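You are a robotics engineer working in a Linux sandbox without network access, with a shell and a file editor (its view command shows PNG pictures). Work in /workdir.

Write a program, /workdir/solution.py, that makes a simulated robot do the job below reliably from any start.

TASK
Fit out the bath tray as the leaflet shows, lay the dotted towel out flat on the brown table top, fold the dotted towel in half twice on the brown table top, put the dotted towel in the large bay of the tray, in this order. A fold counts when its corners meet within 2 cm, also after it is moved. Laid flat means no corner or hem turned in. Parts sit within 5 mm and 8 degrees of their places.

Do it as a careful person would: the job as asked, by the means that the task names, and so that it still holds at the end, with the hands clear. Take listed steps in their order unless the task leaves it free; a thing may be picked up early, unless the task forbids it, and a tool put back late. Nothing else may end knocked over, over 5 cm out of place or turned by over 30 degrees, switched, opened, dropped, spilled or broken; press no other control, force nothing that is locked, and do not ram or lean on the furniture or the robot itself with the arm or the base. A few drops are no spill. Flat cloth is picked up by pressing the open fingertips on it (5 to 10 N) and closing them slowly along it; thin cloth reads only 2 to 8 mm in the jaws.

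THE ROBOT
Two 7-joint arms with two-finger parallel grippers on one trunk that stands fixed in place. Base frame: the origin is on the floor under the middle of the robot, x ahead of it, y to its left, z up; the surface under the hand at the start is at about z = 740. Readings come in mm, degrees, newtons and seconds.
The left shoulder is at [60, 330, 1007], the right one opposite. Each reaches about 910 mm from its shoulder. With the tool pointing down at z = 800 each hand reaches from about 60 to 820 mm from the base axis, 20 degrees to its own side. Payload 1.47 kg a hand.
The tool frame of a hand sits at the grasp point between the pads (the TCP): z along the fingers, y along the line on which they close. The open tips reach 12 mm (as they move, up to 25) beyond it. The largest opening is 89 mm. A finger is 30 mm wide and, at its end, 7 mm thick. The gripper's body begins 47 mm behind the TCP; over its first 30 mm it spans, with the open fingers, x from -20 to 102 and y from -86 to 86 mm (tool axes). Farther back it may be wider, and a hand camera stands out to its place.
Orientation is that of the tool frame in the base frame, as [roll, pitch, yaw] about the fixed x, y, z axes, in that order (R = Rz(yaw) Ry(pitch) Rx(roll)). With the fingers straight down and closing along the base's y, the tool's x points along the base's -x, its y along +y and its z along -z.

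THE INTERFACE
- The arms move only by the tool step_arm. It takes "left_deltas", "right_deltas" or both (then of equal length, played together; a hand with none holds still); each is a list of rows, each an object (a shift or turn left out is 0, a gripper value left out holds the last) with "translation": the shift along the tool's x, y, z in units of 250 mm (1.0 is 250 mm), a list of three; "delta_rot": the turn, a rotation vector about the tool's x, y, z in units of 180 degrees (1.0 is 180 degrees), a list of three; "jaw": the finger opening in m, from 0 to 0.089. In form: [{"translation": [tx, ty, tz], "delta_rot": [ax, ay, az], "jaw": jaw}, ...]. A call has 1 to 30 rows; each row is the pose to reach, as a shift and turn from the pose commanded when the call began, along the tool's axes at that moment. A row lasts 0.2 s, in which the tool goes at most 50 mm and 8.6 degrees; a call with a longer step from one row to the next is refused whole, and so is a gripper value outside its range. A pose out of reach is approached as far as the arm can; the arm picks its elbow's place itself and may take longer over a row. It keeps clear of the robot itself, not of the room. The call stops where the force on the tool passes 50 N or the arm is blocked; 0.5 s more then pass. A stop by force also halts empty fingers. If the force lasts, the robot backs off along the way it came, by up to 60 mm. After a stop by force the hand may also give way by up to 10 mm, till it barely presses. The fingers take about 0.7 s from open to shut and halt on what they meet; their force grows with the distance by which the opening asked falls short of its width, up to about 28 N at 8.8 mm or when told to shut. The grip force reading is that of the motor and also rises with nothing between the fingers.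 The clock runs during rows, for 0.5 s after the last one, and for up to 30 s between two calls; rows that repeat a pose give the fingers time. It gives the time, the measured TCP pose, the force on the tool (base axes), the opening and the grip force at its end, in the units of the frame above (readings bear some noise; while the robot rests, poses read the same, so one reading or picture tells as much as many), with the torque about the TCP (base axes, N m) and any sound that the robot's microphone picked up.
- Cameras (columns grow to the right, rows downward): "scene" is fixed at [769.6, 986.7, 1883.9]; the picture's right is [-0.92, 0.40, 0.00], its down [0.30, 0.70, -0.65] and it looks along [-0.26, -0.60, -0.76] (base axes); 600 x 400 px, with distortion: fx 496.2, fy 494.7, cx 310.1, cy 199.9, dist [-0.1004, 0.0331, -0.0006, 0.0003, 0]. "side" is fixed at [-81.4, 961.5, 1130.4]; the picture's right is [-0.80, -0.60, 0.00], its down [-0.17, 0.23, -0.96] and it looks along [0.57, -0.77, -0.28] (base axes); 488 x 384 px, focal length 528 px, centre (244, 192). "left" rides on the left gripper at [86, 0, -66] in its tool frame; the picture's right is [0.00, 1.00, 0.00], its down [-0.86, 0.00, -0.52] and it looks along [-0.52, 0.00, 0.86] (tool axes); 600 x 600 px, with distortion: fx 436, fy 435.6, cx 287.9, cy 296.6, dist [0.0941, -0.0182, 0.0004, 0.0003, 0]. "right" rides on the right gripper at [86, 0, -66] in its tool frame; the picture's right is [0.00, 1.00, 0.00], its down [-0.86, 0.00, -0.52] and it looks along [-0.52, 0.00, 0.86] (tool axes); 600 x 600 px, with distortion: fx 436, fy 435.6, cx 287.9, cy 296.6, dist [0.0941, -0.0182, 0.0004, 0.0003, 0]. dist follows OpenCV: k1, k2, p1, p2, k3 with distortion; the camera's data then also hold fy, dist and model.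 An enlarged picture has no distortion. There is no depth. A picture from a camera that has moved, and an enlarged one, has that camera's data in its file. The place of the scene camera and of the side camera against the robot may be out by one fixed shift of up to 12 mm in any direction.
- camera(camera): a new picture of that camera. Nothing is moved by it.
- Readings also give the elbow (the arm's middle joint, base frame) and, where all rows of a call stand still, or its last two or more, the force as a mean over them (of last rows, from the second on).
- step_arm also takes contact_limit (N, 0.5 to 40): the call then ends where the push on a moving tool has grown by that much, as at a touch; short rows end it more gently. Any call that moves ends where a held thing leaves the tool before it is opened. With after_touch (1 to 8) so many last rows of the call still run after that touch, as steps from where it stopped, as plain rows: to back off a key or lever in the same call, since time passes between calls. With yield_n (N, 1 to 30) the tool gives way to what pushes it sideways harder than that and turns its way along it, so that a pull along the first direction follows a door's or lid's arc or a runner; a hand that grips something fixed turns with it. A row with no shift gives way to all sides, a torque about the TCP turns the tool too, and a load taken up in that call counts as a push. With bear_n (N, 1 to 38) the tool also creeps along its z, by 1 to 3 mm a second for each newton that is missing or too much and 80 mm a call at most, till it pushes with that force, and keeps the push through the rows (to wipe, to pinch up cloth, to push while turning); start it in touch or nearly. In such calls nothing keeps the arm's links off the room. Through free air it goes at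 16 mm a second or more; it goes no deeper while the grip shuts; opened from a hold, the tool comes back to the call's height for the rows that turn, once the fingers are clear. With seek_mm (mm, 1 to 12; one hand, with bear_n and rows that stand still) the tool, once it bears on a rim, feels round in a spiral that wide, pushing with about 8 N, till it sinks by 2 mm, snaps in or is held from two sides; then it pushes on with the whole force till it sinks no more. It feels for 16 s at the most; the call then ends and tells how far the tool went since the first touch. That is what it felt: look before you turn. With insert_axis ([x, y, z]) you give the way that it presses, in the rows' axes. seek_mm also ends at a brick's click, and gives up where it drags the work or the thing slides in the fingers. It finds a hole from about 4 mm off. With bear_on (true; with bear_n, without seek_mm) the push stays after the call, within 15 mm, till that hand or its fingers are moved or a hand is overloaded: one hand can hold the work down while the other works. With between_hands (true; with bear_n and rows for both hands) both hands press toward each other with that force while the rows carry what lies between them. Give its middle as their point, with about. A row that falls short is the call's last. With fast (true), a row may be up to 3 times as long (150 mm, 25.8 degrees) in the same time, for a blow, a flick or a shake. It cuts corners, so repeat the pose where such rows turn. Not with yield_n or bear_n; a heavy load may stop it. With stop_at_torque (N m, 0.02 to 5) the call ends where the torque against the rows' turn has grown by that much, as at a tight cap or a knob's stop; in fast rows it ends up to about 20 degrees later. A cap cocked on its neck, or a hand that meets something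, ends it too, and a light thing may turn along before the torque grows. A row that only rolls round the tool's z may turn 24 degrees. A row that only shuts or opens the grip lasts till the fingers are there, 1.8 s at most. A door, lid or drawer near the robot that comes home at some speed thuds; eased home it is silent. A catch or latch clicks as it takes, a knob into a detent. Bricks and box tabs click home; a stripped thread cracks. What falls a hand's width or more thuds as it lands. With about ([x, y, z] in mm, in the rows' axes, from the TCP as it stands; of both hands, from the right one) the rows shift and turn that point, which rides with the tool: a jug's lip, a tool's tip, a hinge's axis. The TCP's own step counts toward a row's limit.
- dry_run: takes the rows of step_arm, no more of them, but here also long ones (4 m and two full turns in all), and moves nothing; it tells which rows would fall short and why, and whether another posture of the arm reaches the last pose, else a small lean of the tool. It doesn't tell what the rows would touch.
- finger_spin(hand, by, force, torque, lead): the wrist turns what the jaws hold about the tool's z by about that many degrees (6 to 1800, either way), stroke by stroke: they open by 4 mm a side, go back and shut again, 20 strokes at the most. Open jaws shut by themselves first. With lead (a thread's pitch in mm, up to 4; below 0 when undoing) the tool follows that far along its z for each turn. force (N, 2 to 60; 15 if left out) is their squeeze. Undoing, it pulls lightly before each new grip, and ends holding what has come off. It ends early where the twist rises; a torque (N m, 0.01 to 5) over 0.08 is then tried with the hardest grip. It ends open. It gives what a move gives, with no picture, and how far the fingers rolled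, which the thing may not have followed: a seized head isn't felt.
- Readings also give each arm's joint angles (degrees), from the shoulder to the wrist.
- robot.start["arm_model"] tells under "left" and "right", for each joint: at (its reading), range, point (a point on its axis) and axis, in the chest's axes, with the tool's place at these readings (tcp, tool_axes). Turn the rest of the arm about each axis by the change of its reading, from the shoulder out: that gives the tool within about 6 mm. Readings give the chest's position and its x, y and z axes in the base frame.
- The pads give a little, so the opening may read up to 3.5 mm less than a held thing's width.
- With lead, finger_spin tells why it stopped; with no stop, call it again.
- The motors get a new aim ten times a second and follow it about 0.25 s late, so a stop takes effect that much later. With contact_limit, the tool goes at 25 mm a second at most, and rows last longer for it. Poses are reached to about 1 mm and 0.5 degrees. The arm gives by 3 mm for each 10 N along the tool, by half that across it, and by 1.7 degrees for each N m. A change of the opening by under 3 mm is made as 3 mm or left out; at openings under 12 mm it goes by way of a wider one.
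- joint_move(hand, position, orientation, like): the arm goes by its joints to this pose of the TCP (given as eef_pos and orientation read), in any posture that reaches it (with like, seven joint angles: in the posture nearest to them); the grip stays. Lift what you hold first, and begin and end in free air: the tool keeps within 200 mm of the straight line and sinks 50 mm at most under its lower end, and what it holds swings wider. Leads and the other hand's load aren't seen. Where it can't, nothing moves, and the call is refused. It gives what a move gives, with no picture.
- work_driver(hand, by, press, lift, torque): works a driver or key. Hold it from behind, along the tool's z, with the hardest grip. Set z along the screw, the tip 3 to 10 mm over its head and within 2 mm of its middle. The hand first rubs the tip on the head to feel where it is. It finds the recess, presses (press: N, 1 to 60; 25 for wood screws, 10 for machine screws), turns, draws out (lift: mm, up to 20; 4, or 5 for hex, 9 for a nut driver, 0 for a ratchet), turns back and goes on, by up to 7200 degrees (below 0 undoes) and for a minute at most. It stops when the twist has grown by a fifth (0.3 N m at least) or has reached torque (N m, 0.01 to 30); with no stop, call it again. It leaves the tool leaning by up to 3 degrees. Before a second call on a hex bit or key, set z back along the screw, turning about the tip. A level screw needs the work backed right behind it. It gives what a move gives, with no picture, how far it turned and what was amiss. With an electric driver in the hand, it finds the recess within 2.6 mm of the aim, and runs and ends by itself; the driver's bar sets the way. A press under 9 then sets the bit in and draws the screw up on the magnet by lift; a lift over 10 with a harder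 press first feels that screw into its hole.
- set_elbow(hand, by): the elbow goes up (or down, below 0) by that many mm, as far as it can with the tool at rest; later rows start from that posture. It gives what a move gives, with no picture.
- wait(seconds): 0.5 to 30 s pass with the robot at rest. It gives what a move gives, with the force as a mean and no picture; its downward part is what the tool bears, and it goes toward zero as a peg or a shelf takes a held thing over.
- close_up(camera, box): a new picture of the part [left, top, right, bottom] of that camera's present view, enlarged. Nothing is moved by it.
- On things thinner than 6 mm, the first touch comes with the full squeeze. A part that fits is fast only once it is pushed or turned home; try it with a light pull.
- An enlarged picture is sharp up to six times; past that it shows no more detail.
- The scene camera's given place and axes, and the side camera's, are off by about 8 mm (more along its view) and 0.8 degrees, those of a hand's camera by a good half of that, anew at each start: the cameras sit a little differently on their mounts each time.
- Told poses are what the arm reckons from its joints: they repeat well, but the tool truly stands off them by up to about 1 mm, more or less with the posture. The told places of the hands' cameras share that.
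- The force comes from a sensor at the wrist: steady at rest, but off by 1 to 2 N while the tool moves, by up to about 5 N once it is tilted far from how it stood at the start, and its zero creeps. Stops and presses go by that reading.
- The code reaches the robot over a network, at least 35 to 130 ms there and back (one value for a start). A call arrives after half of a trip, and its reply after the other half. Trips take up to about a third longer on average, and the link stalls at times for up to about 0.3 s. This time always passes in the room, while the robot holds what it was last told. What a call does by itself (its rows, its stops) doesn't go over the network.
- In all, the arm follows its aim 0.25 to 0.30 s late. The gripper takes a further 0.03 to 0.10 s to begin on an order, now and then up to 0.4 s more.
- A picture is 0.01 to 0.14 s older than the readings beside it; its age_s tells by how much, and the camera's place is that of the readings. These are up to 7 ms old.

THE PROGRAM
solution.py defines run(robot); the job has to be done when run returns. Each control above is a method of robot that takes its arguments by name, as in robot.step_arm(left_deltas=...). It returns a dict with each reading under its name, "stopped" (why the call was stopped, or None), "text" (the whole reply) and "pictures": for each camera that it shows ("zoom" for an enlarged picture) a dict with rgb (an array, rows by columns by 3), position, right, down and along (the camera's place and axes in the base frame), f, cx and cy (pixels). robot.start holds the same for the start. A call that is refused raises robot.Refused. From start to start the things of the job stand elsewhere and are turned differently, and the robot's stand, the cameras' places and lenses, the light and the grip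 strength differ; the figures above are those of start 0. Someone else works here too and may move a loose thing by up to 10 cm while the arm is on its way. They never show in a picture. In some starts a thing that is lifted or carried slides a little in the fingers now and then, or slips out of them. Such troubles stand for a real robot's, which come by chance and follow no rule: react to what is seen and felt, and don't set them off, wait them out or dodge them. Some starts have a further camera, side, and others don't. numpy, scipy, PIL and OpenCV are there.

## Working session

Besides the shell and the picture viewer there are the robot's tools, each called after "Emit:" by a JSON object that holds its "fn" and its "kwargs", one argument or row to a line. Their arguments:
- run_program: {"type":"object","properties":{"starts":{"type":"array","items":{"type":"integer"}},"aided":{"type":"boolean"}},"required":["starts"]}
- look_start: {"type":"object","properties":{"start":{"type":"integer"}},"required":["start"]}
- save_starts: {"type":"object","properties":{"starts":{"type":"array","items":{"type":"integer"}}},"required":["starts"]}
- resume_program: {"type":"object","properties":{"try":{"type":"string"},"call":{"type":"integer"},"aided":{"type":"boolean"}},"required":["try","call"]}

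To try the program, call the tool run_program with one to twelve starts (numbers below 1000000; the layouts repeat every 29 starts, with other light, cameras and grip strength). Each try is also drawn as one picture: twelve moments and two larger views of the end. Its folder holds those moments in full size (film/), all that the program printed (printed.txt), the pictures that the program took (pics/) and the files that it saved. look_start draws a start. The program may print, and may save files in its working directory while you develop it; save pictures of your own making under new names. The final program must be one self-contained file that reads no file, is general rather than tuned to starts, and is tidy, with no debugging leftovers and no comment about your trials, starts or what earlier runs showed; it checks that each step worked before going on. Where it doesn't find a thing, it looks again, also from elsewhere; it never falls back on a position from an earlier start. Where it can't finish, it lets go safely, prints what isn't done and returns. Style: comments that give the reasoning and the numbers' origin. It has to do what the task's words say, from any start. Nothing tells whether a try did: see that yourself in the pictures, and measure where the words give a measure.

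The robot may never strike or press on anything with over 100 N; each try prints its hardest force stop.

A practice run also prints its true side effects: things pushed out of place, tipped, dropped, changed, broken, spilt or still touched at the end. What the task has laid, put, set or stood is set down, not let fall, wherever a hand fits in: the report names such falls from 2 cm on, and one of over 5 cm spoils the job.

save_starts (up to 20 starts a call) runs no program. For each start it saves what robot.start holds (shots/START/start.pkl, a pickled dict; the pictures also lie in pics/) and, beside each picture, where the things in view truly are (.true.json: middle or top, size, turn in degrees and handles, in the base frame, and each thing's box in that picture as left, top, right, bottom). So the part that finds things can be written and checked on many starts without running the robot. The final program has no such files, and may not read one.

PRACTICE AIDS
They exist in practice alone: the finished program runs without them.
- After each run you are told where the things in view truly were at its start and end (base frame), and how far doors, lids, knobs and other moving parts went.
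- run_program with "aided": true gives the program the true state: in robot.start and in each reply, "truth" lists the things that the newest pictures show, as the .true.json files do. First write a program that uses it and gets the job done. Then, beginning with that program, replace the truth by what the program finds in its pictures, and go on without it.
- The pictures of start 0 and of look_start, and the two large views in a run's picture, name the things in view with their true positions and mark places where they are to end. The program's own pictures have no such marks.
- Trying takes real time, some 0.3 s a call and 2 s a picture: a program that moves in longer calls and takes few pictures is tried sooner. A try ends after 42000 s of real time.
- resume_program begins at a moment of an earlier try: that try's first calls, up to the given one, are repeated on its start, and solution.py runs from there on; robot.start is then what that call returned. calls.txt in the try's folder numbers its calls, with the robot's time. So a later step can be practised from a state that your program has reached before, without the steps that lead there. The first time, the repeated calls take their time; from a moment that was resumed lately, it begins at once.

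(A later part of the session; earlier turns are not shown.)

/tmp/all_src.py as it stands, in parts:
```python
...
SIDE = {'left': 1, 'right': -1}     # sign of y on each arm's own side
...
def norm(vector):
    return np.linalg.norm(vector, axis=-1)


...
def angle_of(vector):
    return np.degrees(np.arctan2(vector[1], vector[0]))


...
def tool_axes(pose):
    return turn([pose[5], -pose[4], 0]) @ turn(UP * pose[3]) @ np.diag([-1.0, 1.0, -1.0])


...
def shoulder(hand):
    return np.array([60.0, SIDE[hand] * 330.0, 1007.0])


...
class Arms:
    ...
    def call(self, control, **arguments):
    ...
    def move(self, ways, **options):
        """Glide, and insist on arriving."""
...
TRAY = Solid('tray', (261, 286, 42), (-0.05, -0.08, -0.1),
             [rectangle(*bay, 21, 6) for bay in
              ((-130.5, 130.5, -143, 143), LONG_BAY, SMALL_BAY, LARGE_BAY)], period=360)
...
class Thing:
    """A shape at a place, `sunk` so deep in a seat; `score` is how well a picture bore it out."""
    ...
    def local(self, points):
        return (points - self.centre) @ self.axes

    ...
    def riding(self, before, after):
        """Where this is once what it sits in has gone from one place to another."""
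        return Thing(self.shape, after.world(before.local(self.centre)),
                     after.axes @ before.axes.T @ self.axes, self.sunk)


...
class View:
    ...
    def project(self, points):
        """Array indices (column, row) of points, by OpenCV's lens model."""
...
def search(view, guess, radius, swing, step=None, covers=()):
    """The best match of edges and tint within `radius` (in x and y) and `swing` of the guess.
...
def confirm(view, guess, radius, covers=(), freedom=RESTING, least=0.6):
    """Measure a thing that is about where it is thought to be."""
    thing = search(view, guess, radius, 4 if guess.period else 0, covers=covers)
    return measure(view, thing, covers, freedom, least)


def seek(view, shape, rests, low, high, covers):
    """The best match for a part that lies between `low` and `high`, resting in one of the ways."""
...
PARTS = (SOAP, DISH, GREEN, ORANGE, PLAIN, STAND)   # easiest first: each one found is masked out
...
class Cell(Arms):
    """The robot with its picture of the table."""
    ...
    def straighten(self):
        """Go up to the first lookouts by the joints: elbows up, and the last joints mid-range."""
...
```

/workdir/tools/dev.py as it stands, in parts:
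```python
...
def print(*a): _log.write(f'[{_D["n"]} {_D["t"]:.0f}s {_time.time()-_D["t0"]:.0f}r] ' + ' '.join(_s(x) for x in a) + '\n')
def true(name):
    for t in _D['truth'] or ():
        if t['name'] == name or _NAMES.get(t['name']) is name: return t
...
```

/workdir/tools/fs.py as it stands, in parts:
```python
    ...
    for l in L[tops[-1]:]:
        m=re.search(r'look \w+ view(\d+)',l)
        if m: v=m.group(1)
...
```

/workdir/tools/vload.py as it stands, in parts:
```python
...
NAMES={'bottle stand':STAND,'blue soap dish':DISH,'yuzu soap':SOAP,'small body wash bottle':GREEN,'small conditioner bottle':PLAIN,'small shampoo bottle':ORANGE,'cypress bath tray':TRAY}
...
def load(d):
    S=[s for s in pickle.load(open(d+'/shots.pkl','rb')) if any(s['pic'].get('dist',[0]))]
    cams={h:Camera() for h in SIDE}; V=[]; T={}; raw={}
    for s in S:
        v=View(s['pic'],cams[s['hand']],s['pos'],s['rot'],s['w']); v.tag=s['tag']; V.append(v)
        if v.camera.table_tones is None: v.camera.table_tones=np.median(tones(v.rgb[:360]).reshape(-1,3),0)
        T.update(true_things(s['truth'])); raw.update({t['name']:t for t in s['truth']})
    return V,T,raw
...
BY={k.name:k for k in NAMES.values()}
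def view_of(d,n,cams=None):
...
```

View /tmp/v/a.png

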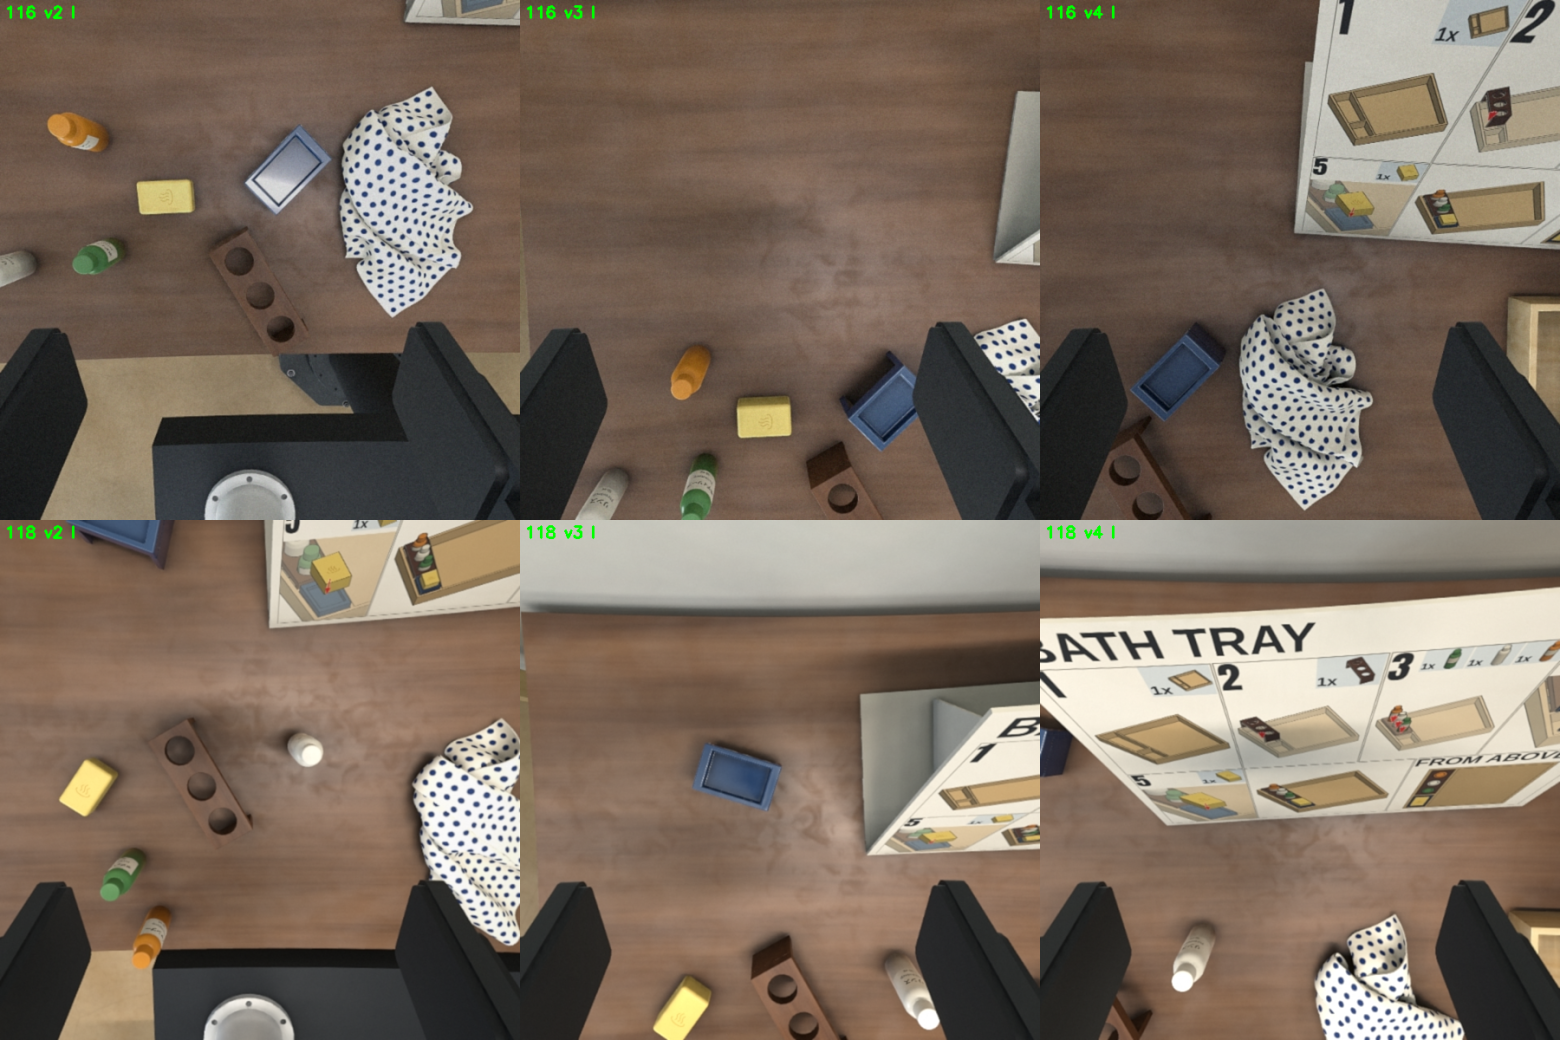

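```bash
cd /workdir; cat > tools/seekt.py <<'EOF'
# seek with all rests on saved views: seekt.py RUN:n,n,n ...
exec(open('/workdir/tools/vload.py').read())
class R: start={}
for arg in sys.argv[1:]:
    run,ns=arg.split(':'); run='032_start'+run
    s=pickle.load(open(f'/tmp/state_{run}.pkl','rb')); cell=Cell(R)
    for h,(m,t) in s['cams'].items(): cell.cameras[h].mount=m
    cell.leaflet=s['leaflet']; cell.table_edge=s['edge']
    for n in map(int,ns.split(',')):
        v=view_of(run,n,cell.cameras)
        low, high = np.array([cell.table_edge, -700]), np.array([cell.table_edge + 690, 740])
        for shape in PARTS:
            t0=time.time(); raw=[t for t in v.raw.values() if NAMES.get(t['name']) is shape]
            res=[seek(v,shape,[r],low,high,[cell.leaflet]) for r in shape.rests]
            tc=np.array(raw[0]['centre']) if raw else np.zeros(3); px=v.project(tc[None])[0].astype(int)
            vis=bool(raw) and (px>25).all() and (px<570).all() and v.open_sight[px[1],px[0]]>0
            print(run[-3:],n,f'{shape.name[:6]:6}','VIS' if vis else '---',f"tilt{raw[0]['tilt'] if raw else -1:4.0f}",' '.join(f'{t.score:.2f}@{norm(t.centre-tc):<4.0f}' if t else '   -     ' for t in res),f'{time.time()-t0:.0f}s',flush=True)
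EOF
grep -n -E "look |> find" runs/032_start122/log.txt | sed -n '/view8[0-9]/p' | head -5; grep -A12 -m1 "> find" runs/032_start124/log.txt | grep look | head; 
(python tools/seekt.py 118:2,3,4 116:2,3 125:14,15,125 129:52,122 119:2,3 > /tmp/s1.txt 2>&1 & python tools/seekt.py 121:2,3 122:2,3 124:2,3 127:2,3 132:2 138:2 141:2,0 > /tmp/s2.txt 2>&1; wait); cat /tmp/s1.txt /tmp/s2.txt | sort -k3,4 -s | awk '{$NF=""; print}' | grep -v -E '^[0-9]+ [0-9]+ [a-z ]+ --- tilt ?[-0-9]+( -)+ ?$'
```

```text
496:[287 544s 2088r]   look left view80
506:[294 559s 2232r]   look right view81
518:[302 571s 2382r]   look right view82
530:[310 584s 2560r]   look right view83
555:[328 624s 2816r]   look left view84
118 4 bottle --- tilt 0 0.15@492 0.08@427 0.19@429 0.18@348 
116 3 bottle --- tilt 0 0.31@172 0.15@208 0.31@173 0.20@136 
125 125 bottle --- tilt 180 0.14@265 0.09@221 0.18@199 0.08@177 
129 122 bottle --- tilt 0 0.21@482 0.44@292 0.21@483 0.15@487 
119 3 bottle --- tilt 0 0.17@490 0.13@513 0.29@498 0.09@504 
121 3 bottle --- tilt 0 0.36@370 0.17@367 0.22@536 0.38@372 
122 3 bottle --- tilt 0 0.30@238 0.22@264 0.58@427 0.38@198 
141 0 bottle --- tilt 0 0.50@429 0.44@458 0.34@423 0.43@429 
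118 2 bottle VIS tilt 0 0.59@0 0.14@103 0.14@193 0.35@7 
118 3 bottle VIS tilt 0 0.44@0 0.54@297 0.14@436 0.16@465 
116 2 bottle VIS tilt 0 0.53@1 0.53@155 0.38@170 0.30@167 
125 14 bottle VIS tilt 180 0.40@2 0.37@79 0.23@16 0.63@0 
125 15 bottle VIS tilt 180 0.42@11 0.50@162 0.36@9 0.60@1 
129 52 bottle VIS tilt 0 0.49@6 0.21@86 0.61@15 0.42@11 
119 2 bottle VIS tilt 0 0.70@0 0.28@244 0.32@7 0.39@14 
121 2 bottle VIS tilt 0 0.63@0 0.12@88 0.39@10 0.41@7 
122 2 bottle VIS tilt 0 0.65@1 0.30@225 0.26@447 0.41@14 
124 2 bottle VIS tilt 0 0.70@1 0.12@111 0.26@11 0.38@1 
124 3 bottle VIS tilt 0 0.45@1 0.22@229 0.30@267 0.33@260 
127 2 bottle VIS tilt 0 0.59@1 0.19@193 0.32@15 0.36@11 
127 3 bottle VIS tilt 0 0.43@1 0.30@234 0.24@444 0.22@239 
132 2 bottle VIS tilt 0 0.54@1 0.05@124 0.27@10 0.30@13 
138 2 bottle VIS tilt 0 0.61@2 0.21@65 0.25@407 0.32@14 
141 2 bottle VIS tilt 0 0.72@1 0.48@223 0.26@5 0.36@9 
118 3 green --- tilt 0 0.14@113 0.26@97 0.14@117 
125 125 green --- tilt 90 0.28@40 0.54@1 0.20@44 
129 52 green --- tilt 0 0.05@362 0.36@403 0.03@341 
129 122 green --- tilt 0 0.22@395 0.22@408 0.36@400 
132 2 green --- tilt 0 0.25@1 0.31@137 0.27@153 
118 2 green VIS tilt 0 0.80@1 0.48@43 0.60@4 
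116 2 green VIS tilt 0 0.81@1 0.32@42 0.65@8 
116 3 green VIS tilt 0 0.32@2 0.31@43 0.29@3 
125 14 green VIS tilt 0 0.86@0 0.32@31 0.71@7 
119 2 green VIS tilt 0 1.03@1 0.16@42 0.98@5 
119 3 green VIS tilt 0 0.48@2 0.46@42 0.47@5 
121 2 green VIS tilt 0 1.02@1 0.24@175 0.86@5 
121 3 green VIS tilt 0 0.89@1 0.62@40 0.71@4 
122 2 green VIS tilt 0 0.89@2 0.23@41 0.70@7 
122 3 green VIS tilt 0 0.26@1 0.30@42 0.24@6 
124 2 green VIS tilt 0 0.95@1 0.38@31 0.78@6 
127 2 green VIS tilt 0 0.97@1 0.30@112 0.80@5 
127 3 green VIS tilt 0 0.83@1 0.61@43 0.64@8 
138 2 green VIS tilt 0 1.12@2 0.20@43 1.03@4 
141 2 green VIS tilt 0 0.95@0 0.25@42 0.79@9 
118 3 orange --- tilt 0 0.14@213 0.26@182 0.14@204 
125 15 orange --- tilt 0 0.22@284 0.15@302 0.36@289 
125 125 orange --- tilt 90 0.23@42 0.37@5 0.24@43 
119 3 orange --- tilt 0 0.34@5 0.28@156 0.27@8 
122 3 orange --- tilt 0 0.21@2 0.23@42 0.15@5 
124 2 orange --- tilt 0 0.64@3 0.37@43 0.65@5 
127 2 orange --- tilt 0 0.10@452 0.24@293 0.03@447 
138 2 orange --- tilt 0 0.12@240 0.35@237 0.15@244 
118 2 orange VIS tilt 0 0.65@2 0.38@41 0.53@3 
116 2 orange VIS tilt 0 0.91@1 0.34@29 0.78@6 
116 3 orange VIS tilt 0 0.99@1 0.39@123 0.84@6 
125 14 orange VIS tilt 0 0.83@1 0.31@303 0.64@6 
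129 52 orange VIS tilt 0 0.35@18 0.30@49 0.34@6 
119 2 orange VIS tilt 0 1.19@0 0.31@178 1.00@5 
121 2 orange VIS tilt 0 0.93@1 0.47@42 0.77@7 
121 3 orange VIS tilt 0 0.76@1 0.36@29 0.65@8 
122 2 orange VIS tilt 0 0.95@1 0.19@40 0.83@5 
124 3 orange VIS tilt 0 1.10@1 0.19@164 1.06@4 
127 3 orange VIS tilt 0 1.00@1 0.20@41 0.82@7 
132 2 orange VIS tilt 0 0.78@1 0.27@30 0.66@10 
141 2 orange VIS tilt 0 0.96@1 0.31@244 0.78@7 
121 3 soap --- tilt 0 0.22@20 0.28@321 0.24@327 
132 2 soap --- tilt 0 0.95@2 0.87@26 0.65@9 
141 0 soap --- tilt 0 0.15@717 0.01@915 0.09@927 
118 2 soap VIS tilt 0 1.14@1 0.83@20 0.73@8 
118 3 soap VIS tilt 0 0.68@2 0.51@19 0.49@14 
116 2 soap VIS tilt 0 1.22@1 0.89@20 0.71@10 
116 3 soap VIS tilt 0 1.18@0 0.53@24 0.99@6 
125 14 soap VIS tilt 0 1.19@1 0.75@24 1.13@6 
125 15 soap VIS tilt 0 1.24@0 1.17@22 0.67@9 
129 52 soap VIS tilt 0 0.91@1 0.43@30 0.69@7 
129 122 soap VIS tilt 0 0.82@1 0.66@22 0.51@8 
119 2 soap VIS tilt 0 1.32@1 1.13@22 0.78@12 
119 3 soap VIS tilt 0 1.31@1 1.02@20 0.96@10 
121 2 soap VIS tilt 0 1.11@0 0.77@22 0.78@7 
124 3 soap VIS tilt 0 1.39@1 1.08@26 0.96@11 
127 2 soap VIS tilt 0 1.17@1 0.64@22 1.07@6 
127 3 soap VIS tilt 0 1.27@1 1.16@21 0.67@10 
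138 2 soap VIS tilt 0 1.12@3 0.77@25 0.79@9 
141 2 soap VIS tilt 0 1.15@1 0.81@25 0.95@6 
118 2 soap d --- tilt 0 0.48@1 0.33@26 0.40@1 0.39@22 
118 3 soap d VIS tilt 0 1.17@1 0.97@20 0.99@2 1.04@2 
118 4 soap d --- tilt 0 0.20@13 0.33@455 0.27@465 0.25@9 
116 2 soap d VIS tilt 0 1.02@0 0.71@23 0.85@1 0.92@0 
116 3 soap d VIS tilt 0 0.85@1 0.44@25 0.65@1 0.63@20 
125 14 soap d --- tilt 0 0.27@44 0.35@27 0.33@23 0.36@7 
125 15 soap d VIS tilt 0 1.19@1 0.97@26 1.00@4 1.10@3 
125 125 soap d --- tilt 0 0.19@445 0.29@463 0.12@417 0.17@416 
129 52 soap d VIS tilt 88 0.53@5 0.62@14 0.83@4 0.52@6 
129 122 soap d VIS tilt 180 0.85@16 0.61@33 0.92@1 1.22@1 
119 2 soap d VIS tilt 0 1.00@0 0.57@26 0.70@2 0.83@14 
119 3 soap d --- tilt 0 0.21@571 0.26@577 0.22@28 0.16@579 
121 2 soap d --- tilt 0 0.07@317 0.34@477 - 0.11@289 
121 3 soap d VIS tilt 0 1.17@1 0.61@25 0.76@2 0.92@1 
122 2 soap d VIS tilt 0 1.12@2 0.86@20 0.92@2 1.06@2 
122 3 soap d VIS tilt 0 1.08@2 0.86@19 0.83@2 1.03@1 
124 2 soap d --- tilt 0 0.27@2 0.32@27 0.35@27 0.37@6 
124 3 soap d VIS tilt 0 1.18@1 0.68@28 0.88@1 0.88@14 
127 2 soap d VIS tilt 0 1.03@1 0.70@22 0.86@2 0.94@3 
127 3 soap d VIS tilt 0 1.05@1 0.85@20 0.84@2 0.85@2 
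132 2 soap d --- tilt 0 0.33@2 0.32@28 0.31@23 0.38@6 
138 2 soap d VIS tilt 0 1.20@2 0.67@31 0.90@2 0.89@14 
141 2 soap d VIS tilt 0 1.20@0 0.85@26 0.92@1 1.08@1 
141 0 soap d --- tilt 0 0.33@642 0.45@643 0.31@683 0.32@683 
116 2 white --- tilt 0 1.01@314 0.69@351 0.97@322 
116 3 white --- tilt 0 0.32@110 0.32@108 0.29@111 
129 52 white --- tilt 0 0.53@257 0.58@268 0.54@239 
129 122 white --- tilt 0 0.73@291 0.75@225 0.79@519 
121 2 white --- tilt 0 0.14@351 0.26@379 0.17@345 
122 2 white --- tilt 0 0.41@652 0.89@637 0.39@641 
122 3 white --- tilt 0 0.64@603 0.81@602 0.64@597 
127 2 white --- tilt 0 0.32@230 0.63@254 0.34@223 
127 3 white --- tilt 0 0.75@1 0.50@43 0.62@5 
138 2 white --- tilt 0 0.35@504 0.83@481 0.31@497 
141 2 white --- tilt 0 0.80@1 0.52@250 0.77@5 
141 0 white --- tilt 0 0.40@393 0.61@392 0.39@399 
118 2 white VIS tilt 0 1.09@1 0.69@174 0.91@6 
118 3 white VIS tilt 0 0.28@24 0.30@40 0.31@11 
118 4 white VIS tilt 0 0.77@1 0.61@214 0.58@12 
125 14 white VIS tilt 0 1.15@1 0.64@392 1.00@6 
125 15 white VIS tilt 0 0.97@0 0.61@48 0.66@7 
125 125 white VIS tilt 0 0.89@0 0.53@338 0.69@6 
119 2 white VIS tilt 0 1.30@0 0.53@343 1.19@5 
119 3 white VIS tilt 0 1.08@1 0.49@341 0.87@6 
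121 3 white VIS tilt 0 1.16@1 0.83@373 1.04@6 
124 2 white VIS tilt 0 1.11@2 0.64@372 1.02@5 
124 3 white VIS tilt 0 1.05@1 0.75@45 0.85@10 
132 2 white VIS tilt 0 1.16@1 0.52@170 1.02@6 
```

```bash
cd /workdir; cat > tools/rct.py <<'EOF'
# replay rechecks offline: rct.py RUN...
exec(open('/workdir/tools/vload.py').read())
import re
class R: start={}
for run in sys.argv[1:]:
    s=pickle.load(open(f'/tmp/state_{run}.pkl','rb')); cell=Cell(R)
    for h,(m,t) in s['cams'].items(): cell.cameras[h].mount=m
    n=None
    for l in open(f'/workdir/runs/{run}/log.txt'):
        m=re.search(r'look \w+ view(\d+)',l)
        if m: n=int(m[1])
        m=re.search(r'recheck (\w+) <([a-z ]+) \[',l)
        if not m: continue
        shape=BY[m[2]]; v=view_of(run,n,cell.cameras); cell.things=dict(v.things)
        if shape not in v.true or shape not in cell.things: continue
        T=v.true[shape]
        if shape is TRAY:
            old=cell.things[TRAY]; new=Thing(TRAY,*s['things']['tray'])
            cell.things={k:(t.riding(old,new) if norm(old.local(t.centre)[:2]/[130,143])<1.3 else t) for k,t in cell.things.items()}
        known,covers=cell.things[shape],cell.covers(shape)
        here=confirm(v,known,2 if shape is TRAY else 4,covers,least=0.3 if shape is TRAY else 0.6)
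        g=known
        for radius in (130,40): g=search(v,g,radius,min(g.period/2,45),2.5 if shape is TRAY else 1.3,covers)
        there=confirm(v,g,8,covers); mid=confirm(v,known,15,covers,least=0.3 if shape is TRAY else 0.6)
        kind='tray' if shape is TRAY else 'hover' if v.s['w']>85 else 'grasp'
        e=lambda t:norm((t.centre-T.centre)[:2])
        print(kind,shape.name[:6].replace(' ','_'),run[-3:],n,f'off {e(known):.0f} here {here.score:.2f} {e(here):.0f} mid {mid.score:.2f} {e(mid):.0f} there {there.score:.2f} {e(there):.0f}',flush=True)
EOF
R=$(ls runs | grep '^032'); (timeout 560 python tools/rct.py $(echo $R | cut -d' ' -f1-6) > /tmp/r1.txt 2>&1 & timeout 560 python tools/rct.py $(echo $R | cut -d' ' -f7-12) > /tmp/r2.txt 2>&1; wait); cat /tmp/r1.txt /tmp/r2.txt > /tmp/r.txt; wc -l /tmp/r.txt; python - <<'EOF'
import numpy as np,collections
G=collections.defaultdict(list)
for l in open('/tmp/r.txt'):
    w=l.split()
    if len(w)!=15: print(l); continue
    G[w[0],w[1]].append([float(w[k]) for k in (2,3,5,7,8,10,11,13,14)])
for k in sorted(G):
    A=np.array(G[k]); S=A[A[:,2]<=4]; M=A[A[:,2]>4]
    print(k,len(S),'here min/10%/med',np.quantile(S[:,3],[0,.1,.5]).round(2),'err max',S[:,4].max(),'| mid wrong',[(r[5]-r[3]).round(2).item() for r in S if r[6]>4][:12],'| there wrong max gain',max([(r[7]-r[3]).round(2) for r in S if r[8]>4],default=None), 'max', max([r[7] for r in S if r[8]>4],default=None))
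    for r in M: print('      moved',r.tolist())
EOF
```

```text
435 /tmp/r.txt
('grasp', 'bottle') 18 here min/10%/med [0.51 0.71 0.79] err max 4.0 | mid wrong [] | there wrong max gain None max None
      moved [118.0, 14.0, 67.0, 0.11, 66.0, 0.11, 58.0, 0.67, 1.0]
      moved [124.0, 16.0, 14.0, 0.4, 18.0, 0.39, 5.0, 0.85, 1.0]
      moved [124.0, 19.0, 15.0, 0.38, 19.0, 0.39, 5.0, 0.85, 0.0]
      moved [124.0, 22.0, 15.0, 0.34, 17.0, 0.34, 5.0, 0.83, 1.0]
      moved [124.0, 25.0, 14.0, 0.38, 19.0, 0.33, 6.0, 0.86, 0.0]
      moved [124.0, 28.0, 15.0, 0.35, 18.0, 0.35, 5.0, 0.85, 0.0]
      moved [125.0, 18.0, 8.0, 0.27, 3.0, 0.13, 18.0, 0.27, 2.0]
('grasp', 'green_') 23 here min/10%/med [0.53 0.64 0.86] err max 4.0 | mid wrong [] | there wrong max gain -0.22 max 0.64
('grasp', 'orange') 24 here min/10%/med [0.35 0.42 0.69] err max 6.0 | mid wrong [0.0, 0.01, -0.01] | there wrong max gain 0.04 max 0.88
('grasp', 'soap') 19 here min/10%/med [0.38 0.81 0.99] err max 2.0 | mid wrong [] | there wrong max gain None max None
      moved [122.0, 66.0, 96.0, -0.33, 92.0, -0.31, 83.0, 0.09, 169.0]
      moved [125.0, 50.0, 565.0, 0.62, 564.0, 0.62, 564.0, 0.62, 564.0]
('grasp', 'soap_d') 20 here min/10%/med [1.07 1.09 1.2 ] err max 2.0 | mid wrong [] | there wrong max gain None max None
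      moved [125.0, 44.0, 572.0, 1.12, 571.0, 1.14, 571.0, 1.16, 571.0]
('grasp', 'white_') 22 here min/10%/med [0.26 0.38 0.62] err max 2.0 | mid wrong [] | there wrong max gain -0.17 max 0.2
('hover', 'bottle') 20 here min/10%/med [0.62 0.63 0.72] err max 2.0 | mid wrong [] | there wrong max gain None max None
      moved [124.0, 15.0, 16.0, 0.27, 11.0, 0.75, 0.0, 0.75, 1.0]
      moved [124.0, 18.0, 11.0, 0.47, 4.0, 0.76, 1.0, 0.76, 1.0]
      moved [124.0, 21.0, 11.0, 0.47, 4.0, 0.75, 1.0, 0.75, 1.0]
      moved [124.0, 24.0, 13.0, 0.31, 7.0, 0.74, 1.0, 0.74, 1.0]
      moved [124.0, 27.0, 10.0, 0.73, 1.0, 0.73, 1.0, 0.74, 1.0]
      moved [125.0, 17.0, 11.0, 0.32, 8.0, 0.32, 8.0, 0.32, 8.0]
      moved [125.0, 20.0, 8.0, 0.31, 8.0, 0.31, 8.0, 0.33, 0.0]
      moved [125.0, 25.0, 10.0, 0.33, 8.0, 0.33, 8.0, 0.34, 2.0]
      moved [125.0, 30.0, 11.0, 0.3, 8.0, 0.31, 9.0, 0.32, 1.0]
      moved [125.0, 35.0, 11.0, 0.3, 8.0, 0.3, 8.0, 0.33, 2.0]
      moved [125.0, 40.0, 11.0, 0.31, 9.0, 0.31, 9.0, 0.32, 1.0]
('hover', 'green_') 23 here min/10%/med [0.77 0.89 0.97] err max 2.0 | mid wrong [] | there wrong max gain None max None
('hover', 'orange') 20 here min/10%/med [0.74 0.89 0.96] err max 2.0 | mid wrong [] | there wrong max gain None max None
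      moved [119.0, 34.0, 6.0, 0.92, 1.0, 0.93, 1.0, 0.93, 1.0]
      moved [119.0, 37.0, 5.0, 0.91, 1.0, 0.9, 1.0, 0.91, 1.0]
      moved [119.0, 40.0, 5.0, 0.93, 2.0, 0.93, 2.0, 0.92, 2.0]
      moved [119.0, 43.0, 6.0, 0.9, 2.0, 0.9, 2.0, 0.9, 2.0]
('hover', 'soap') 20 here min/10%/med [0.93 1.24 1.31] err max 2.0 | mid wrong [] | there wrong max gain None max None
      moved [122.0, 68.0, 96.0, -0.38, 93.0, -0.37, 87.0, 1.16, 1.0]
      moved [125.0, 49.0, 565.0, 1.3, 564.0, 1.3, 564.0, 1.3, 564.0]
('hover', 'soap_d') 20 here min/10%/med [1.06 1.08 1.15] err max 1.0 | mid wrong [] | there wrong max gain None max None
      moved [125.0, 43.0, 571.0, 1.13, 571.0, 1.13, 571.0, 1.13, 571.0]
      moved [129.0, 45.0, 7.0, 1.0, 4.0, 1.2, 1.0, 1.2, 1.0]
      moved [132.0, 33.0, 52.0, -0.12, 47.0, -0.13, 47.0, 1.04, 2.0]
('hover', 'white_') 30 here min/10%/med [0.3  0.36 1.12] err max 2.0 | mid wrong [] | there wrong max gain 0.15 max 0.55
('tray', 'tray') 146 here min/10%/med [0.48 1.25 1.42] err max 64.0 | mid wrong [-0.29, -0.15, -0.21, -0.42, -0.42, -0.23, 0.02, -0.23, -0.27, -0.24, -0.34, -0.23] | there wrong max gain 0.31 max 0.99
```

```bash
cd /workdir; grep '^tray' /tmp/r.txt | sort -k8,8n | head -16; grep '^tray' /tmp/r.txt | awk '$9>2' | head
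```

```text
tray tray 121 51 off 2 here 0.48 64 mid 1.44 18 there 0.79 24
tray tray 121 44 off 2 here 0.63 41 mid 1.27 37 there 0.80 24
tray tray 118 77 off 1 here 1.19 1 mid 1.19 1 there 1.09 1
tray tray 129 16 off 1 here 1.19 1 mid 1.19 1 there 0.89 1
tray tray 129 42 off 1 here 1.22 1 mid 1.22 1 there 0.90 1
tray tray 129 47 off 1 here 1.22 1 mid 1.22 1 there 0.94 1
tray tray 118 66 off 1 here 1.23 1 mid 1.23 1 there 1.04 1
tray tray 125 19 off 1 here 1.23 0 mid 1.23 0 there 1.23 0
tray tray 118 15 off 1 here 1.24 0 mid 1.24 0 there 1.24 0
tray tray 118 88 off 1 here 1.24 1 mid 1.24 1 there 1.06 1
tray tray 118 99 off 1 here 1.24 1 mid 1.24 1 there 1.05 1
tray tray 125 13 off 1 here 1.24 1 mid 1.24 1 there 1.24 1
tray tray 125 26 off 1 here 1.24 1 mid 1.24 1 there 1.24 1
tray tray 125 31 off 1 here 1.24 1 mid 1.24 1 there 1.24 1
tray tray 125 36 off 1 here 1.24 1 mid 1.24 1 there 1.24 1
tray tray 125 21 off 1 here 1.25 0 mid 1.25 0 there 1.25 0
tray tray 121 44 off 2 here 0.63 41 mid 1.27 37 there 0.80 24
tray tray 121 51 off 2 here 0.48 64 mid 1.44 18 there 0.79 24
tray tray 132 60 off 1 here 1.29 3 mid 1.30 12 there 0.77 21
```

```bash
cd /workdir; python - <<'EOF'
import re
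for run,h in (('032_start116','r'),('032_start141','l'),('032_start138','r')):
    last=None; out=[]
    for l in open(f'runs/{run}/log.txt'):
        m=re.search(r' '+h+r'\d+ \[([^\]]*)\] F\S+ w\S+ g\S+ q\[([^\]]*)\]',l)
        if m:
            q=eval(m[2]); p=eval(m[1])
            if last is None or abs(q[2]-last)>=18:
                out.append(f"{l.split()[0][1:]}:({p[0]:.0f},{p[1]:.0f},{p[2]:.0f}) q{q[0]},{q[1]},{q[2]}"); last=q[2]
    print(run,h,' | '.join(out[:45]))
EOF
```

```text
032_start116 r 1:(457,-74,1100) q27,-1,6 | 2:(461,-330,1129) q-33,-34,24 | 6:(682,-199,1097) q-31,12,50 | 27:(362,-541,1022) q-54,-22,16 | 41:(537,-17,874) q-8,35,51 | 57:(363,-541,1020) q-65,-24,26 | 71:(537,-16,875) q-10,37,54 | 79:(464,-207,894) q-57,-12,72 | 81:(473,-138,881) q-83,-13,106 | 87:(366,-542,1020) q-84,-28,41 | 97:(682,-200,1098) q-101,-26,101 | 99:(362,-543,1018) q-83,-29,40 | 119:(538,-14,876) q-101,-39,123 | 127:(512,-206,893) q-90,-23,100 | 135:(364,-542,1021) q-90,-31,45 | 149:(536,-14,875) q-100,-40,121 | 163:(546,-189,978) q-93,-31,95 | 165:(364,-543,1019) q-92,-32,46 | 179:(537,-16,874) q-96,-45,114 | 190:(397,-141,806) q-58,32,86 | 192:(397,-142,875) q-72,34,105 | 195:(511,-242,979) q-83,-34,79 | 197:(363,-542,1020) q-95,-34,48 | 207:(545,-187,979) q-95,-23,102 | 209:(364,-541,1018) q-83,-28,40 | 229:(566,-17,876) q-106,-43,124 | 237:(385,-216,854) q-39,-25,59 | 239:(398,-145,843) q-47,-17,77 | 246:(362,-542,1020) q-77,-27,34 | 250:(363,-543,1019) q-50,-22,13 | 254:(355,138,906) q-63,-53,98 | 271:(366,26,1094) q-43,-20,79 | 274:(602,-8,772) q-116,-57,132 | 289:(367,12,1095) q-56,11,111 | 294:(602,-6,772) q-116,-56,133 | 304:(366,-542,1023) q-76,-26,34 | 307:(586,12,843) q-3,51,53 | 311:(364,-543,1020) q-141,45,125 | 314:(599,3,846) q-118,-43,144 | 318:(364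,-543,1021) q-141,45,125 | 321:(632,-35,905) q-12,64,77 | 344:(343,-17,874) q-37,60,99 | 346:(360,-455,995) q-116,73,127 | 351:(462,-330,1129) q-34,-34,24 | 357:(330,208,925) q25,29,46
032_start141 l 1:(478,238,1100) q91,-26,-61 | 3:(462,330,1129) q32,-34,-23 | 10:(692,421,1101) q28,16,-45 | 18:(566,430,948) q47,20,-65 | 28:(565,186,872) q139,-35,-114 | 40:(364,541,1020) q62,-72,-55 | 58:(631,435,874) q115,-71,-90 | 122:(364,540,1023) q71,-84,-51 | 140:(684,296,875) q138,-84,-80 | 150:(627,194,806) q139,-73,-98 | 249:(362,540,1020) q62,-72,-55 | 267:(505,409,874) q91,-57,-86 | 279:(363,541,1019) q59,-69,-56 | 299:(414,436,874) q69,-61,-75 | 303:(415,436,768) q75,-62,-95 | 311:(363,542,1021) q60,-70,-56 | 332:(462,330,1128) q33,-34,-24 | 335:(482,9,1161) q41,-2,2 | 351:(407,213,1094) q39,-22,-16 | 360:(643,375,874) q24,32,-34 | 362:(425,117,1160) q50,-24,-10 | 468:(348,121,1080) q-20,-57,41 | 470:(365,541,1019) q-59,-22,21 | 486:(474,-41,777) q0,35,40 | 495:(364,542,1018) q-34,-21,0 | 502:(348,17,984) q-3,-31,52 | 504:(364,543,1022) q-36,-21,1
032_start138 r 1:(431,-273,1100) q88,-44,-52 | 2:(462,-330,1129) q-33,-34,24 | 6:(682,-198,1098) q-31,12,49 | 21:(556,-353,900) q-66,23,69 | 23:(584,-348,901) q-47,21,50 | 42:(647,-391,978) q-30,26,32 | 58:(469,-30,877) q-14,21,54 | 72:(648,-390,978) q-32,27,34 | 88:(472,-31,877) q-15,22,56 | 99:(624,-341,822) q-34,34,38 | 152:(363,-543,1020) q-51,-22,14 | 166:(517,29,875) q0,35,47 | 182:(362,-541,1020) q-60,-23,21 | 190:(462,-150,905) q-64,-16,85 | 192:(458,-149,808) q-90,-23,114 | 225:(363,-543,1021) q-76,-26,34 | 229:(362,-543,1020) q-49,-22,12 | 233:(476,-148,905) q-77,-10,98 | 235:(474,-145,809) q-95,-24,119 | 247:(467,-34,1094) q-31,21,82 | 248:(467,-101,1095) q-59,20,102 | 251:(694,-129,771) q-12,64,50 | 263:(363,-542,1018) q-144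,43,126 | 274:(698,-139,904) q-17,67,78 | 280:(466,-93,1093) q-59,15,100 | 285:(702,-138,772) q-18,77,71 | 295:(362,-543,1019) q-124,65,123 | 298:(680,-112,846) q-8,53,45 | 332:(437,-146,773) q-49,42,74 | 341:(428,-152,875) q-66,39,98 | 343:(364,-543,1020) q-130,57,123 | 347:(435,233,905) q29,62,64 | 379:(440,-141,877) q-64,27,94 | 381:(363,-542,1020) q-135,52,124 | 385:(648,-395,977) q-46,34,55 | 387:(493,-152,906) q-51,15,77 | 389:(493,-151,784) q-32,30,55 | 396:(724,-479,1039) q-26,47,34
```

```bash
cd /workdir; cat tools/mock.py | head -80; cat tools/mocktest.py
```

```text
"""kinematic stand-in for the robot: catches coding errors and infeasible plans before a long run"""
exec(open('/workdir/tools/vload.py').read())
class Mock:
    class Refused(Exception): pass
    def __init__(s, edge, ty):
        s.p={'left':np.array([460,270,1031,180,0,0.]),'right':np.array([460,-270,1031,-180,0,0.])}; s.w={h:88.7 for h in SIDE}; s.t=0; s.n=0
        s.towel=(np.array([edge+175,ty+260]),3,(320,410)); s.spans=[]; s.log=[]
        s.start=s.reply(); s.start['pictures']={}
    def reply(s,stopped=None):
        r={'stopped':stopped,'time_s':s.t,'text':''}
        for h,p in s.p.items():
            r.update({h+'_eef_pos':p[:3].tolist(),h+'_orientation':Rotation.from_matrix(tool_axes(p)).as_euler('xyz',degrees=True).tolist(),h+'_gripper_width':s.w[h],h+'_contact_force':[0,0,3],h+'_finger_force':0,h+'_joint angles':[0]*6+[wrist_roll(h,p)]})
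        return r
    def step_arm(s,contact_limit=None,**k):
        base={h:s.p[h].copy() for h in SIDE if h+'_deltas' in k}; s.t+=.6; s.n+=1
        for i in range(len(k[next(iter(base))+'_deltas'])):
            s.t+=.2
            for h,b in base.items():
                row=k[h+'_deltas'][i]; A=tool_axes(b)
                q=pose_from(b[:3]+A@np.array(row.get('translation',[0,0,0]))*250,A@turn(np.array(row.get('delta_rot',[0,0,0]))*180),s.p[h][3])
                ang=np.degrees(Rotation.from_matrix(tool_axes(q)@tool_axes(s.p[h]).T).magnitude())
                if norm((q-s.p[h])[:3])>50*(1+2*k.get('fast',0)) or ang>8.6*(1+2*k.get('fast',0)): raise s.Refused(f'row {i} too long')
                if not 0<spare_reach(h,q)<520 or abs(wrist_roll(h,q))>172: s.log.append(f'call {s.n} {h} {q.round()} spare {spare_reach(h,q):.0f} roll {wrist_roll(h,q):.0f}')
                s.p[h]=q
                if 'jaw' in row: s.w[h]=max(row['jaw']*1000,2.5)
            g=clearance(s.p['left'],s.w['left'],np.vstack(hand_parts(s.p['right'],s.w['right'])))
            if g<8: s.log.append(f'call {s.n} hands {g:.0f} {s.p["left"].round()} {s.p["right"].round()} {s.w}')
            W={h:(p[:3]-247*tool_axes(p)[:,2]) for h,p in s.p.items()}; g=min(norm((np.linspace(W[h],shoulder(h))-W[OTHER[h]])[:,:2]).min() for h in SIDE)
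            if g<118: s.log.append(f'call {s.n} arms {g:.0f} {s.p["left"].round()} {s.p["right"].round()}')
            for h in base:
                g=clearance(s.p[h],s.w[h],s.cell.obstacles())
                if g<2: s.log.append(f'call {s.n} {h} {s.p[h].round()} gap {g:.0f}')
            if contact_limit and len(base)==2 and s.spans and norm((s.p['left']-s.p['right'])[:3])>s.spans[0]: s.spans.pop(0); return s.reply('touch')
            if contact_limit and any(s.p[h][2]-tip_length(s.w[h])<TABLE+2 for h in base): return s.reply('touch')
        return s.reply()
    def joint_move(s,hand,position,orientation,like):
        s.p[hand]=in_range(hand,pose_from(position,Rotation.from_euler('xyz',orientation,degrees=True).as_matrix(),0)); return s.reply()
    def wait(s,seconds): return s.reply()
    def camera(s,camera):
        p=s.p[camera]; A=tool_axes(p); pic=dict(position=p[:3]+A@LENS,right=A@[0,1,0],down=A@[-.857,0,-.515],along=A@[-.515,0,.857],f=436,cx=300,cy=300)
        x,y=np.meshgrid(*[(np.arange(1200)+.5-600)/872]*2); d=x[...,None]*pic['right']+y[...,None]*pic['down']+pic['along']
        P=(pic['position']+d*((743-pic['position'][2])/np.minimum(d[...,2:],-.01)))[...,:2]-s.towel[0]
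        v=P@toward(s.towel[1])+s.towel[2][0]/2; u=P@toward(s.towel[1]+90)+s.towel[2][1]/2
        inside=(u>0)&(v>0)&(v<s.towel[2][0])&(u<s.towel[2][1]); odd=u//13.666%2
        dot=(np.hypot(u%13.666-6.83,(v+6.83*odd)%13.666-6.83)<3.3)&(v>3.5)&(v<s.towel[2][0]-3.5)
        im=np.where(inside[...,None],np.where(dot[...,None],[30,45,95],[235,230,215]),[130,92,70]).astype(np.uint8)
        pic['rgb']=cv2.GaussianBlur(cv2.resize(im,(600,600),interpolation=cv2.INTER_AREA),(0,0),.6)
        r=s.reply(); r['pictures']={camera:pic}; return r
def mock_cell(edge,ty,footR,footL):
    r=Mock(edge,ty); c=r.cell=Cell(r); c.table_edge=edge; c.things[TRAY]=Thing(TRAY,[edge+180,ty-143,761],np.eye(3))
    for st in LEAFLET_STEPS: c.things[st[0]]=Fitter(c).seat(*st)
    a,b=np.add(footR,[edge,ty]),np.add(footL,[edge,ty]); sh,ac=grid(np.linspace(0,1,22),np.linspace(-212,212,30)).T
    c.leaflet=np.vstack([np.stack([sh*155,ac,sh*265],1),np.stack([sh*193,ac,0*sh],1)])@turn(UP*(angle_of(b-a)-90)).T+at_height((a+b)/2,TABLE)
    c.heap=at_height([r.towel[0]],760)
    for cam in c.cameras.values(): cam.table_tones=tones(np.array([130,92,70.]))
    return r,c
CASES=pickle.load(open('/workdir/tools/rooms.pkl','rb'))
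exec(open('/workdir/tools/mock.py').read())
import traceback
np.set_printoptions(suppress=True,linewidth=200)
for k,case in CASES.items():
    if len(sys.argv)>1 and str(k) not in sys.argv[1:]: continue
    r,c=mock_cell(*case); t0=time.time(); f=Folder(c); c.view_tray=lambda: c.look_at('right', c.things[TRAY].world([-25, 95, 35]), 210, 180); print('##',k,case[:2],f.corner,f.corner-case[:2]-[320,0],'cpu %.1f'%(time.time()-t0),end=' ')
    r.towel=(f.corner+[-160,205],0.5,r.towel[2]); f.true_up=lambda *a: False
    def attempt(name,fn):
        r.log.clear()
        try: fn()
        except Exception: print('\n   FAIL',name,[x.name for x in traceback.extract_tb(sys.exc_info()[2])][2:],sys.exc_info()[1],end=''); f.holds={}; [c.glide({h:lifted_to(c.pose(h),max(900,c.place(h)[2]))}) for h in SIDE]
        seen={}; [seen.setdefault(l.split()[1],l) for l in r.log]; [print('\n   ',name,l,end='') for l in list(seen.values())[:2]]
    for sp in (440,360,270,360):
        r.spans=[sp]; attempt(f'spread{sp}',f.spread)
    for h,i in (('left',1),('right',0)):
        F=f.overview(520).frame(); c.park('left'); attempt('draw'+h,lambda:(f.take(Pinch(h,F[i],SIDE[h])),f.draw_out(h)))
    F=f.overview(520).frame()
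    for a,b in ((0,1),(2,3)): attempt(f'tug{a}{b}',lambda:f.slide({'right':F[a],'left':F[b]},{'right':[(0,-8)],'left':[(0,8)]}))
    [attempt('stroke',lambda:f.stroke(cs)) for cs in by_hands(F,range(4))]
    attempt('fold1',f.smooth); r.towel=(f.corner+[-240,205],0.5,(160,410))
    attempt('fold2',f.fold_again); r.towel=(f.corner+[-240,102.5],0.5,(160,205))
    attempt('stow',f.stow); r.towel=(f.centre,0.5,(205,160)); attempt('inspect',f.inspect)
    print(' sim',round(r.t),'cpu',round(time.time()-t0))
```

```bash
cd /workdir; cat tools/build.sh; cat > exp/elb.py <<'EOF'


def _run(robot):
    c = Cell(robot); c.straighten()
    def show(tag, h): print(tag, 'elbow', np.array(c.readings[h + '_elbow']) - shoulder(h))
    def reset(h):
        pose = c.pose(h); q = c.readings[h + '_joint angles']
        angles = Rotation.from_matrix(tool_axes(pose)).as_euler('xyz', degrees=True)
        c.call('joint_move', hand=h, position=pose[:3].tolist(), orientation=angles.tolist(), like=[float(angle_of(pose[:3] - shoulder(h))), -20, 0, q[3], 0, q[5], q[6]]); show('reset', h)
    for h in ('right', 'left'):
        s = SIDE[h]
        def P(x, y, z, roll, lx=0, ly=0):
            p = np.array([x, s * y, z, 0, lx, s * ly], float); p[3] = angle_of(p[:3] - shoulder(h)) + s * (180 + roll); return p
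        for mode in ('joint', 'elbow'):
            c.move({h: P(400, 400, 1020, -120)}); show('park', h); reset(h)
            for p in (P(537, 17, 950, -100), P(464, 207, 950, 100), P(355, -100, 950, 0, 0, -30), P(560, 6, 950, 100, 20, 20), P(400, 400, 1020, 100)):
                c.move({h: p}); show('moved', h)
                if mode == 'elbow':
                    try: r = c.call('set_elbow', hand=h, by=300); show('set', h)
                    except Trouble as t: print(t)
            reset(h)
EOF
tools/build.sh dev exp/elb.py
```

```text
#!/bin/sh
# build.sh final | build.sh dev [experiment.py ...]
cd /workdir; mode=$1; shift
if [ "$mode" = final ]; then cat src/[a-z]_*.py > solution.py; else cat src/[a-z]_*.py "$@" tools/dev.py > solution.py; fi
python3 -m py_compile solution.py && wc -l solution.py
mkdir -p /tmp/imp && cd /tmp/imp && python3 -c "import runpy; runpy.run_path('/workdir/solution.py')"
2299 solution.py
```

Emit:
{"fn": "run_program", "kwargs": {
  "starts": [4]
}}

```text
start 4: the program ran to its end; ended at 319 s after 152 calls; force stops 0; side effects: none; picture: runs/033_start4/film.png
truly, at the start (base frame, mm): bottle stand middle [465.0, 158.0, 765.0], turned 16.0 degrees; small shampoo bottle middle [661.0, 404.0, 785.0], turned -16.0 degrees; small conditioner bottle middle [546.0, 96.0, 785.0], turned -80.0 degrees; small body wash bottle middle [483.0, 293.0, 785.0], turned -110.0 degrees; blue soap dish middle [656.0, 152.0, 765.0], turned 83.0 degrees; yuzu soap middle [650.0, 247.0, 753.0], turned 53.0 degrees; dotted towel middle [608.0, -66.0, 762.0], its own corners [[630.0, -52.0, 741.0], [735.0, -116.0, 747.0], [554.0, -17.0, 769.0], [448.0, -56.0, 741.0]], 20% lying open; brown table top top [740.0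, -100.0, 740.0], turned -90.0 degrees; large bay of the tray top [575.0, -430.0, 746.0], turned -90.0 degrees; cypress bath tray middle [575.0, -400.0, 761.0], turned -90.0 degrees
truly, at the end (base frame, mm): bottle stand middle [621.0, -291.0, 771.0], turned -90.0 degrees; small shampoo bottle middle [668.0, -290.0, 791.0], turned -73.0 degrees; small conditioner bottle middle [620.0, -290.0, 791.0], turned -118.0 degrees; small body wash bottle middle [573.0, -291.0, 791.0], turned -155.0 degrees; blue soap dish middle [533.0, 144.0, 765.0], turned 90.0 degrees; yuzu soap middle [650.0, 247.0, 753.0], turned 53.0 degrees; dotted towel middle [608.0, -66.0, 762.0], its own corners [[630.0, -52.0, 741.0], [735.0, -116.0, 747.0], [554.0, -17.0, 769.0], [448.0, -56.0, 741.0]], 20% lying open; brown table top top [740.0, -100.0, 740.0], turned -90.0 degrees; large bay of the tray top [575.0, -430.0, 746.0], turned -90.0 degrees; cypress bath tray middle [575.0, -400.0, 761.0], turned -90.0 degrees; leaflet middle [876.0, -63.0, 873.0], turned -81.0 degrees
EXC
```

```bash
cd /workdir; d=$(ls -d runs/033*); sed -E 's/ F\[[^]]*\] w[0-9.]+ g[-0-9]+//' $d/log.txt | awk '/elbow \[/{sub(/^\[[^]]*\]/,""); printf "%s\n",$0; next}{printf "%s ",$0}' | cut -c1-190
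```

```text
[0 0s 0r] > survey [1 1s 3r]   . step_ l3 [529.4,199.8,1100.5,0.0,0.0,-0.0] q[3,2,12,93,0,85,-164] r3 [486.0,-280.5,1099.6,-0.0,0.1,-0.0] F[0.0,-0.2,-0.2] w88.8 g0 q[71,-18,-54,105,-15,86,-1
```

```bash
cd /workdir; grep -E "Trying|SEATED|Error" runs/033_start4/log.txt | cut -c1-170; sed -i 's/^def _run/def run/' exp/elb.py; tools/build.sh dev exp/elb.py
```

```text
[42 114s 337r] SEATED <bottle stand [623.2,-291.7,771.0] y-0.1 t0.0 s-1.00> 
[72 170s 503r] SEATED <green bottle [574.9,-291.5,791.0] y-0.1 t0.0 s-1.00> 
[88 200s 590r] SEATED <white bottle [623.1,-291.4,791.0] y-0.0 t0.0 s-1.00> 
[118 259s 801r] SEATED <orange bottle [671.2,-291.4,791.0] y-0.0 t0.0 s-1.00> 
[141 301s 946r] Trying again: the move was stopped: stopped in row 1 (right hand): the held thing left the tool; the commanded pose is now the measured one.
ValueError: matmul: Input operand 0 does not have enough dimensions (has 0, gufunc core with signature (n?,k),(k,m?)->(n?,m?) requires 1)
2299 solution.py
```

Emit:
{"fn": "run_program", "kwargs": {
  "starts": [4],
  "aided": true
}}

```text
start 4: the program ran to its end; ended at 151 s after 45 calls; force stops 0; side effects: none; picture: runs/034_start4/film.png
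truly, at the start (base frame, mm): bottle stand middle [465.0, 158.0, 765.0], turned 16.0 degrees; small shampoo bottle middle [661.0, 404.0, 785.0], turned -16.0 degrees; small conditioner bottle middle [546.0, 96.0, 785.0], turned -80.0 degrees; small body wash bottle middle [483.0, 293.0, 785.0], turned -110.0 degrees; blue soap dish middle [656.0, 152.0, 765.0], turned 83.0 degrees; yuzu soap middle [650.0, 247.0, 753.0], turned 53.0 degrees; dotted towel middle [608.0, -66.0, 762.0], its own corners [[630.0, -52.0, 741.0], [735.0, -116.0, 747.0], [554.0, -17.0, 769.0], [448.0, -56.0, 741.0]], 20% lying open; brown table top top [740.0, -100.0, 740.0], turned -90.0 degrees; large bay of the tray top [575.0, -430.0, 746.0], turned -90.0 degrees; cypress bath tray middle [575.0, -400.0, 761.0], turned -90.0 degrees
truly, at the end (base frame, mm): bottle stand middle [465.0, 158.0, 765.0], turned 16.0 degrees; small shampoo bottle middle [661.0, 404.0, 785.0], turned -16.0 degrees; small conditioner bottle middle [546.0, 96.0, 785.0], turned -80.0 degrees; small body wash bottle middle [483.0, 293.0, 785.0], turned -110.0 degrees; blue soap dish middle [656.0, 152.0, 765.0], turned 83.0 degrees; yuzu soap middle [650.0, 247.0, 753.0], turned 53.0 degrees; dotted towel middle [608.0, -66.0, 762.0], its own corners [[630.0, -52.0, 741.0], [735.0, -116.0, 747.0], [554.0, -17.0, 769.0], [448.0, -56.0, 741.0]], 20% lying open; brown table top top [740.0, -100.0, 740.0], turned -90.0 degrees; large bay of the tray top [575.0, -430.0, 746.0], turned -90.0 degrees; cypress bath tray middle [575.0, -400.0, 761.0], turned -90.0 degrees
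```

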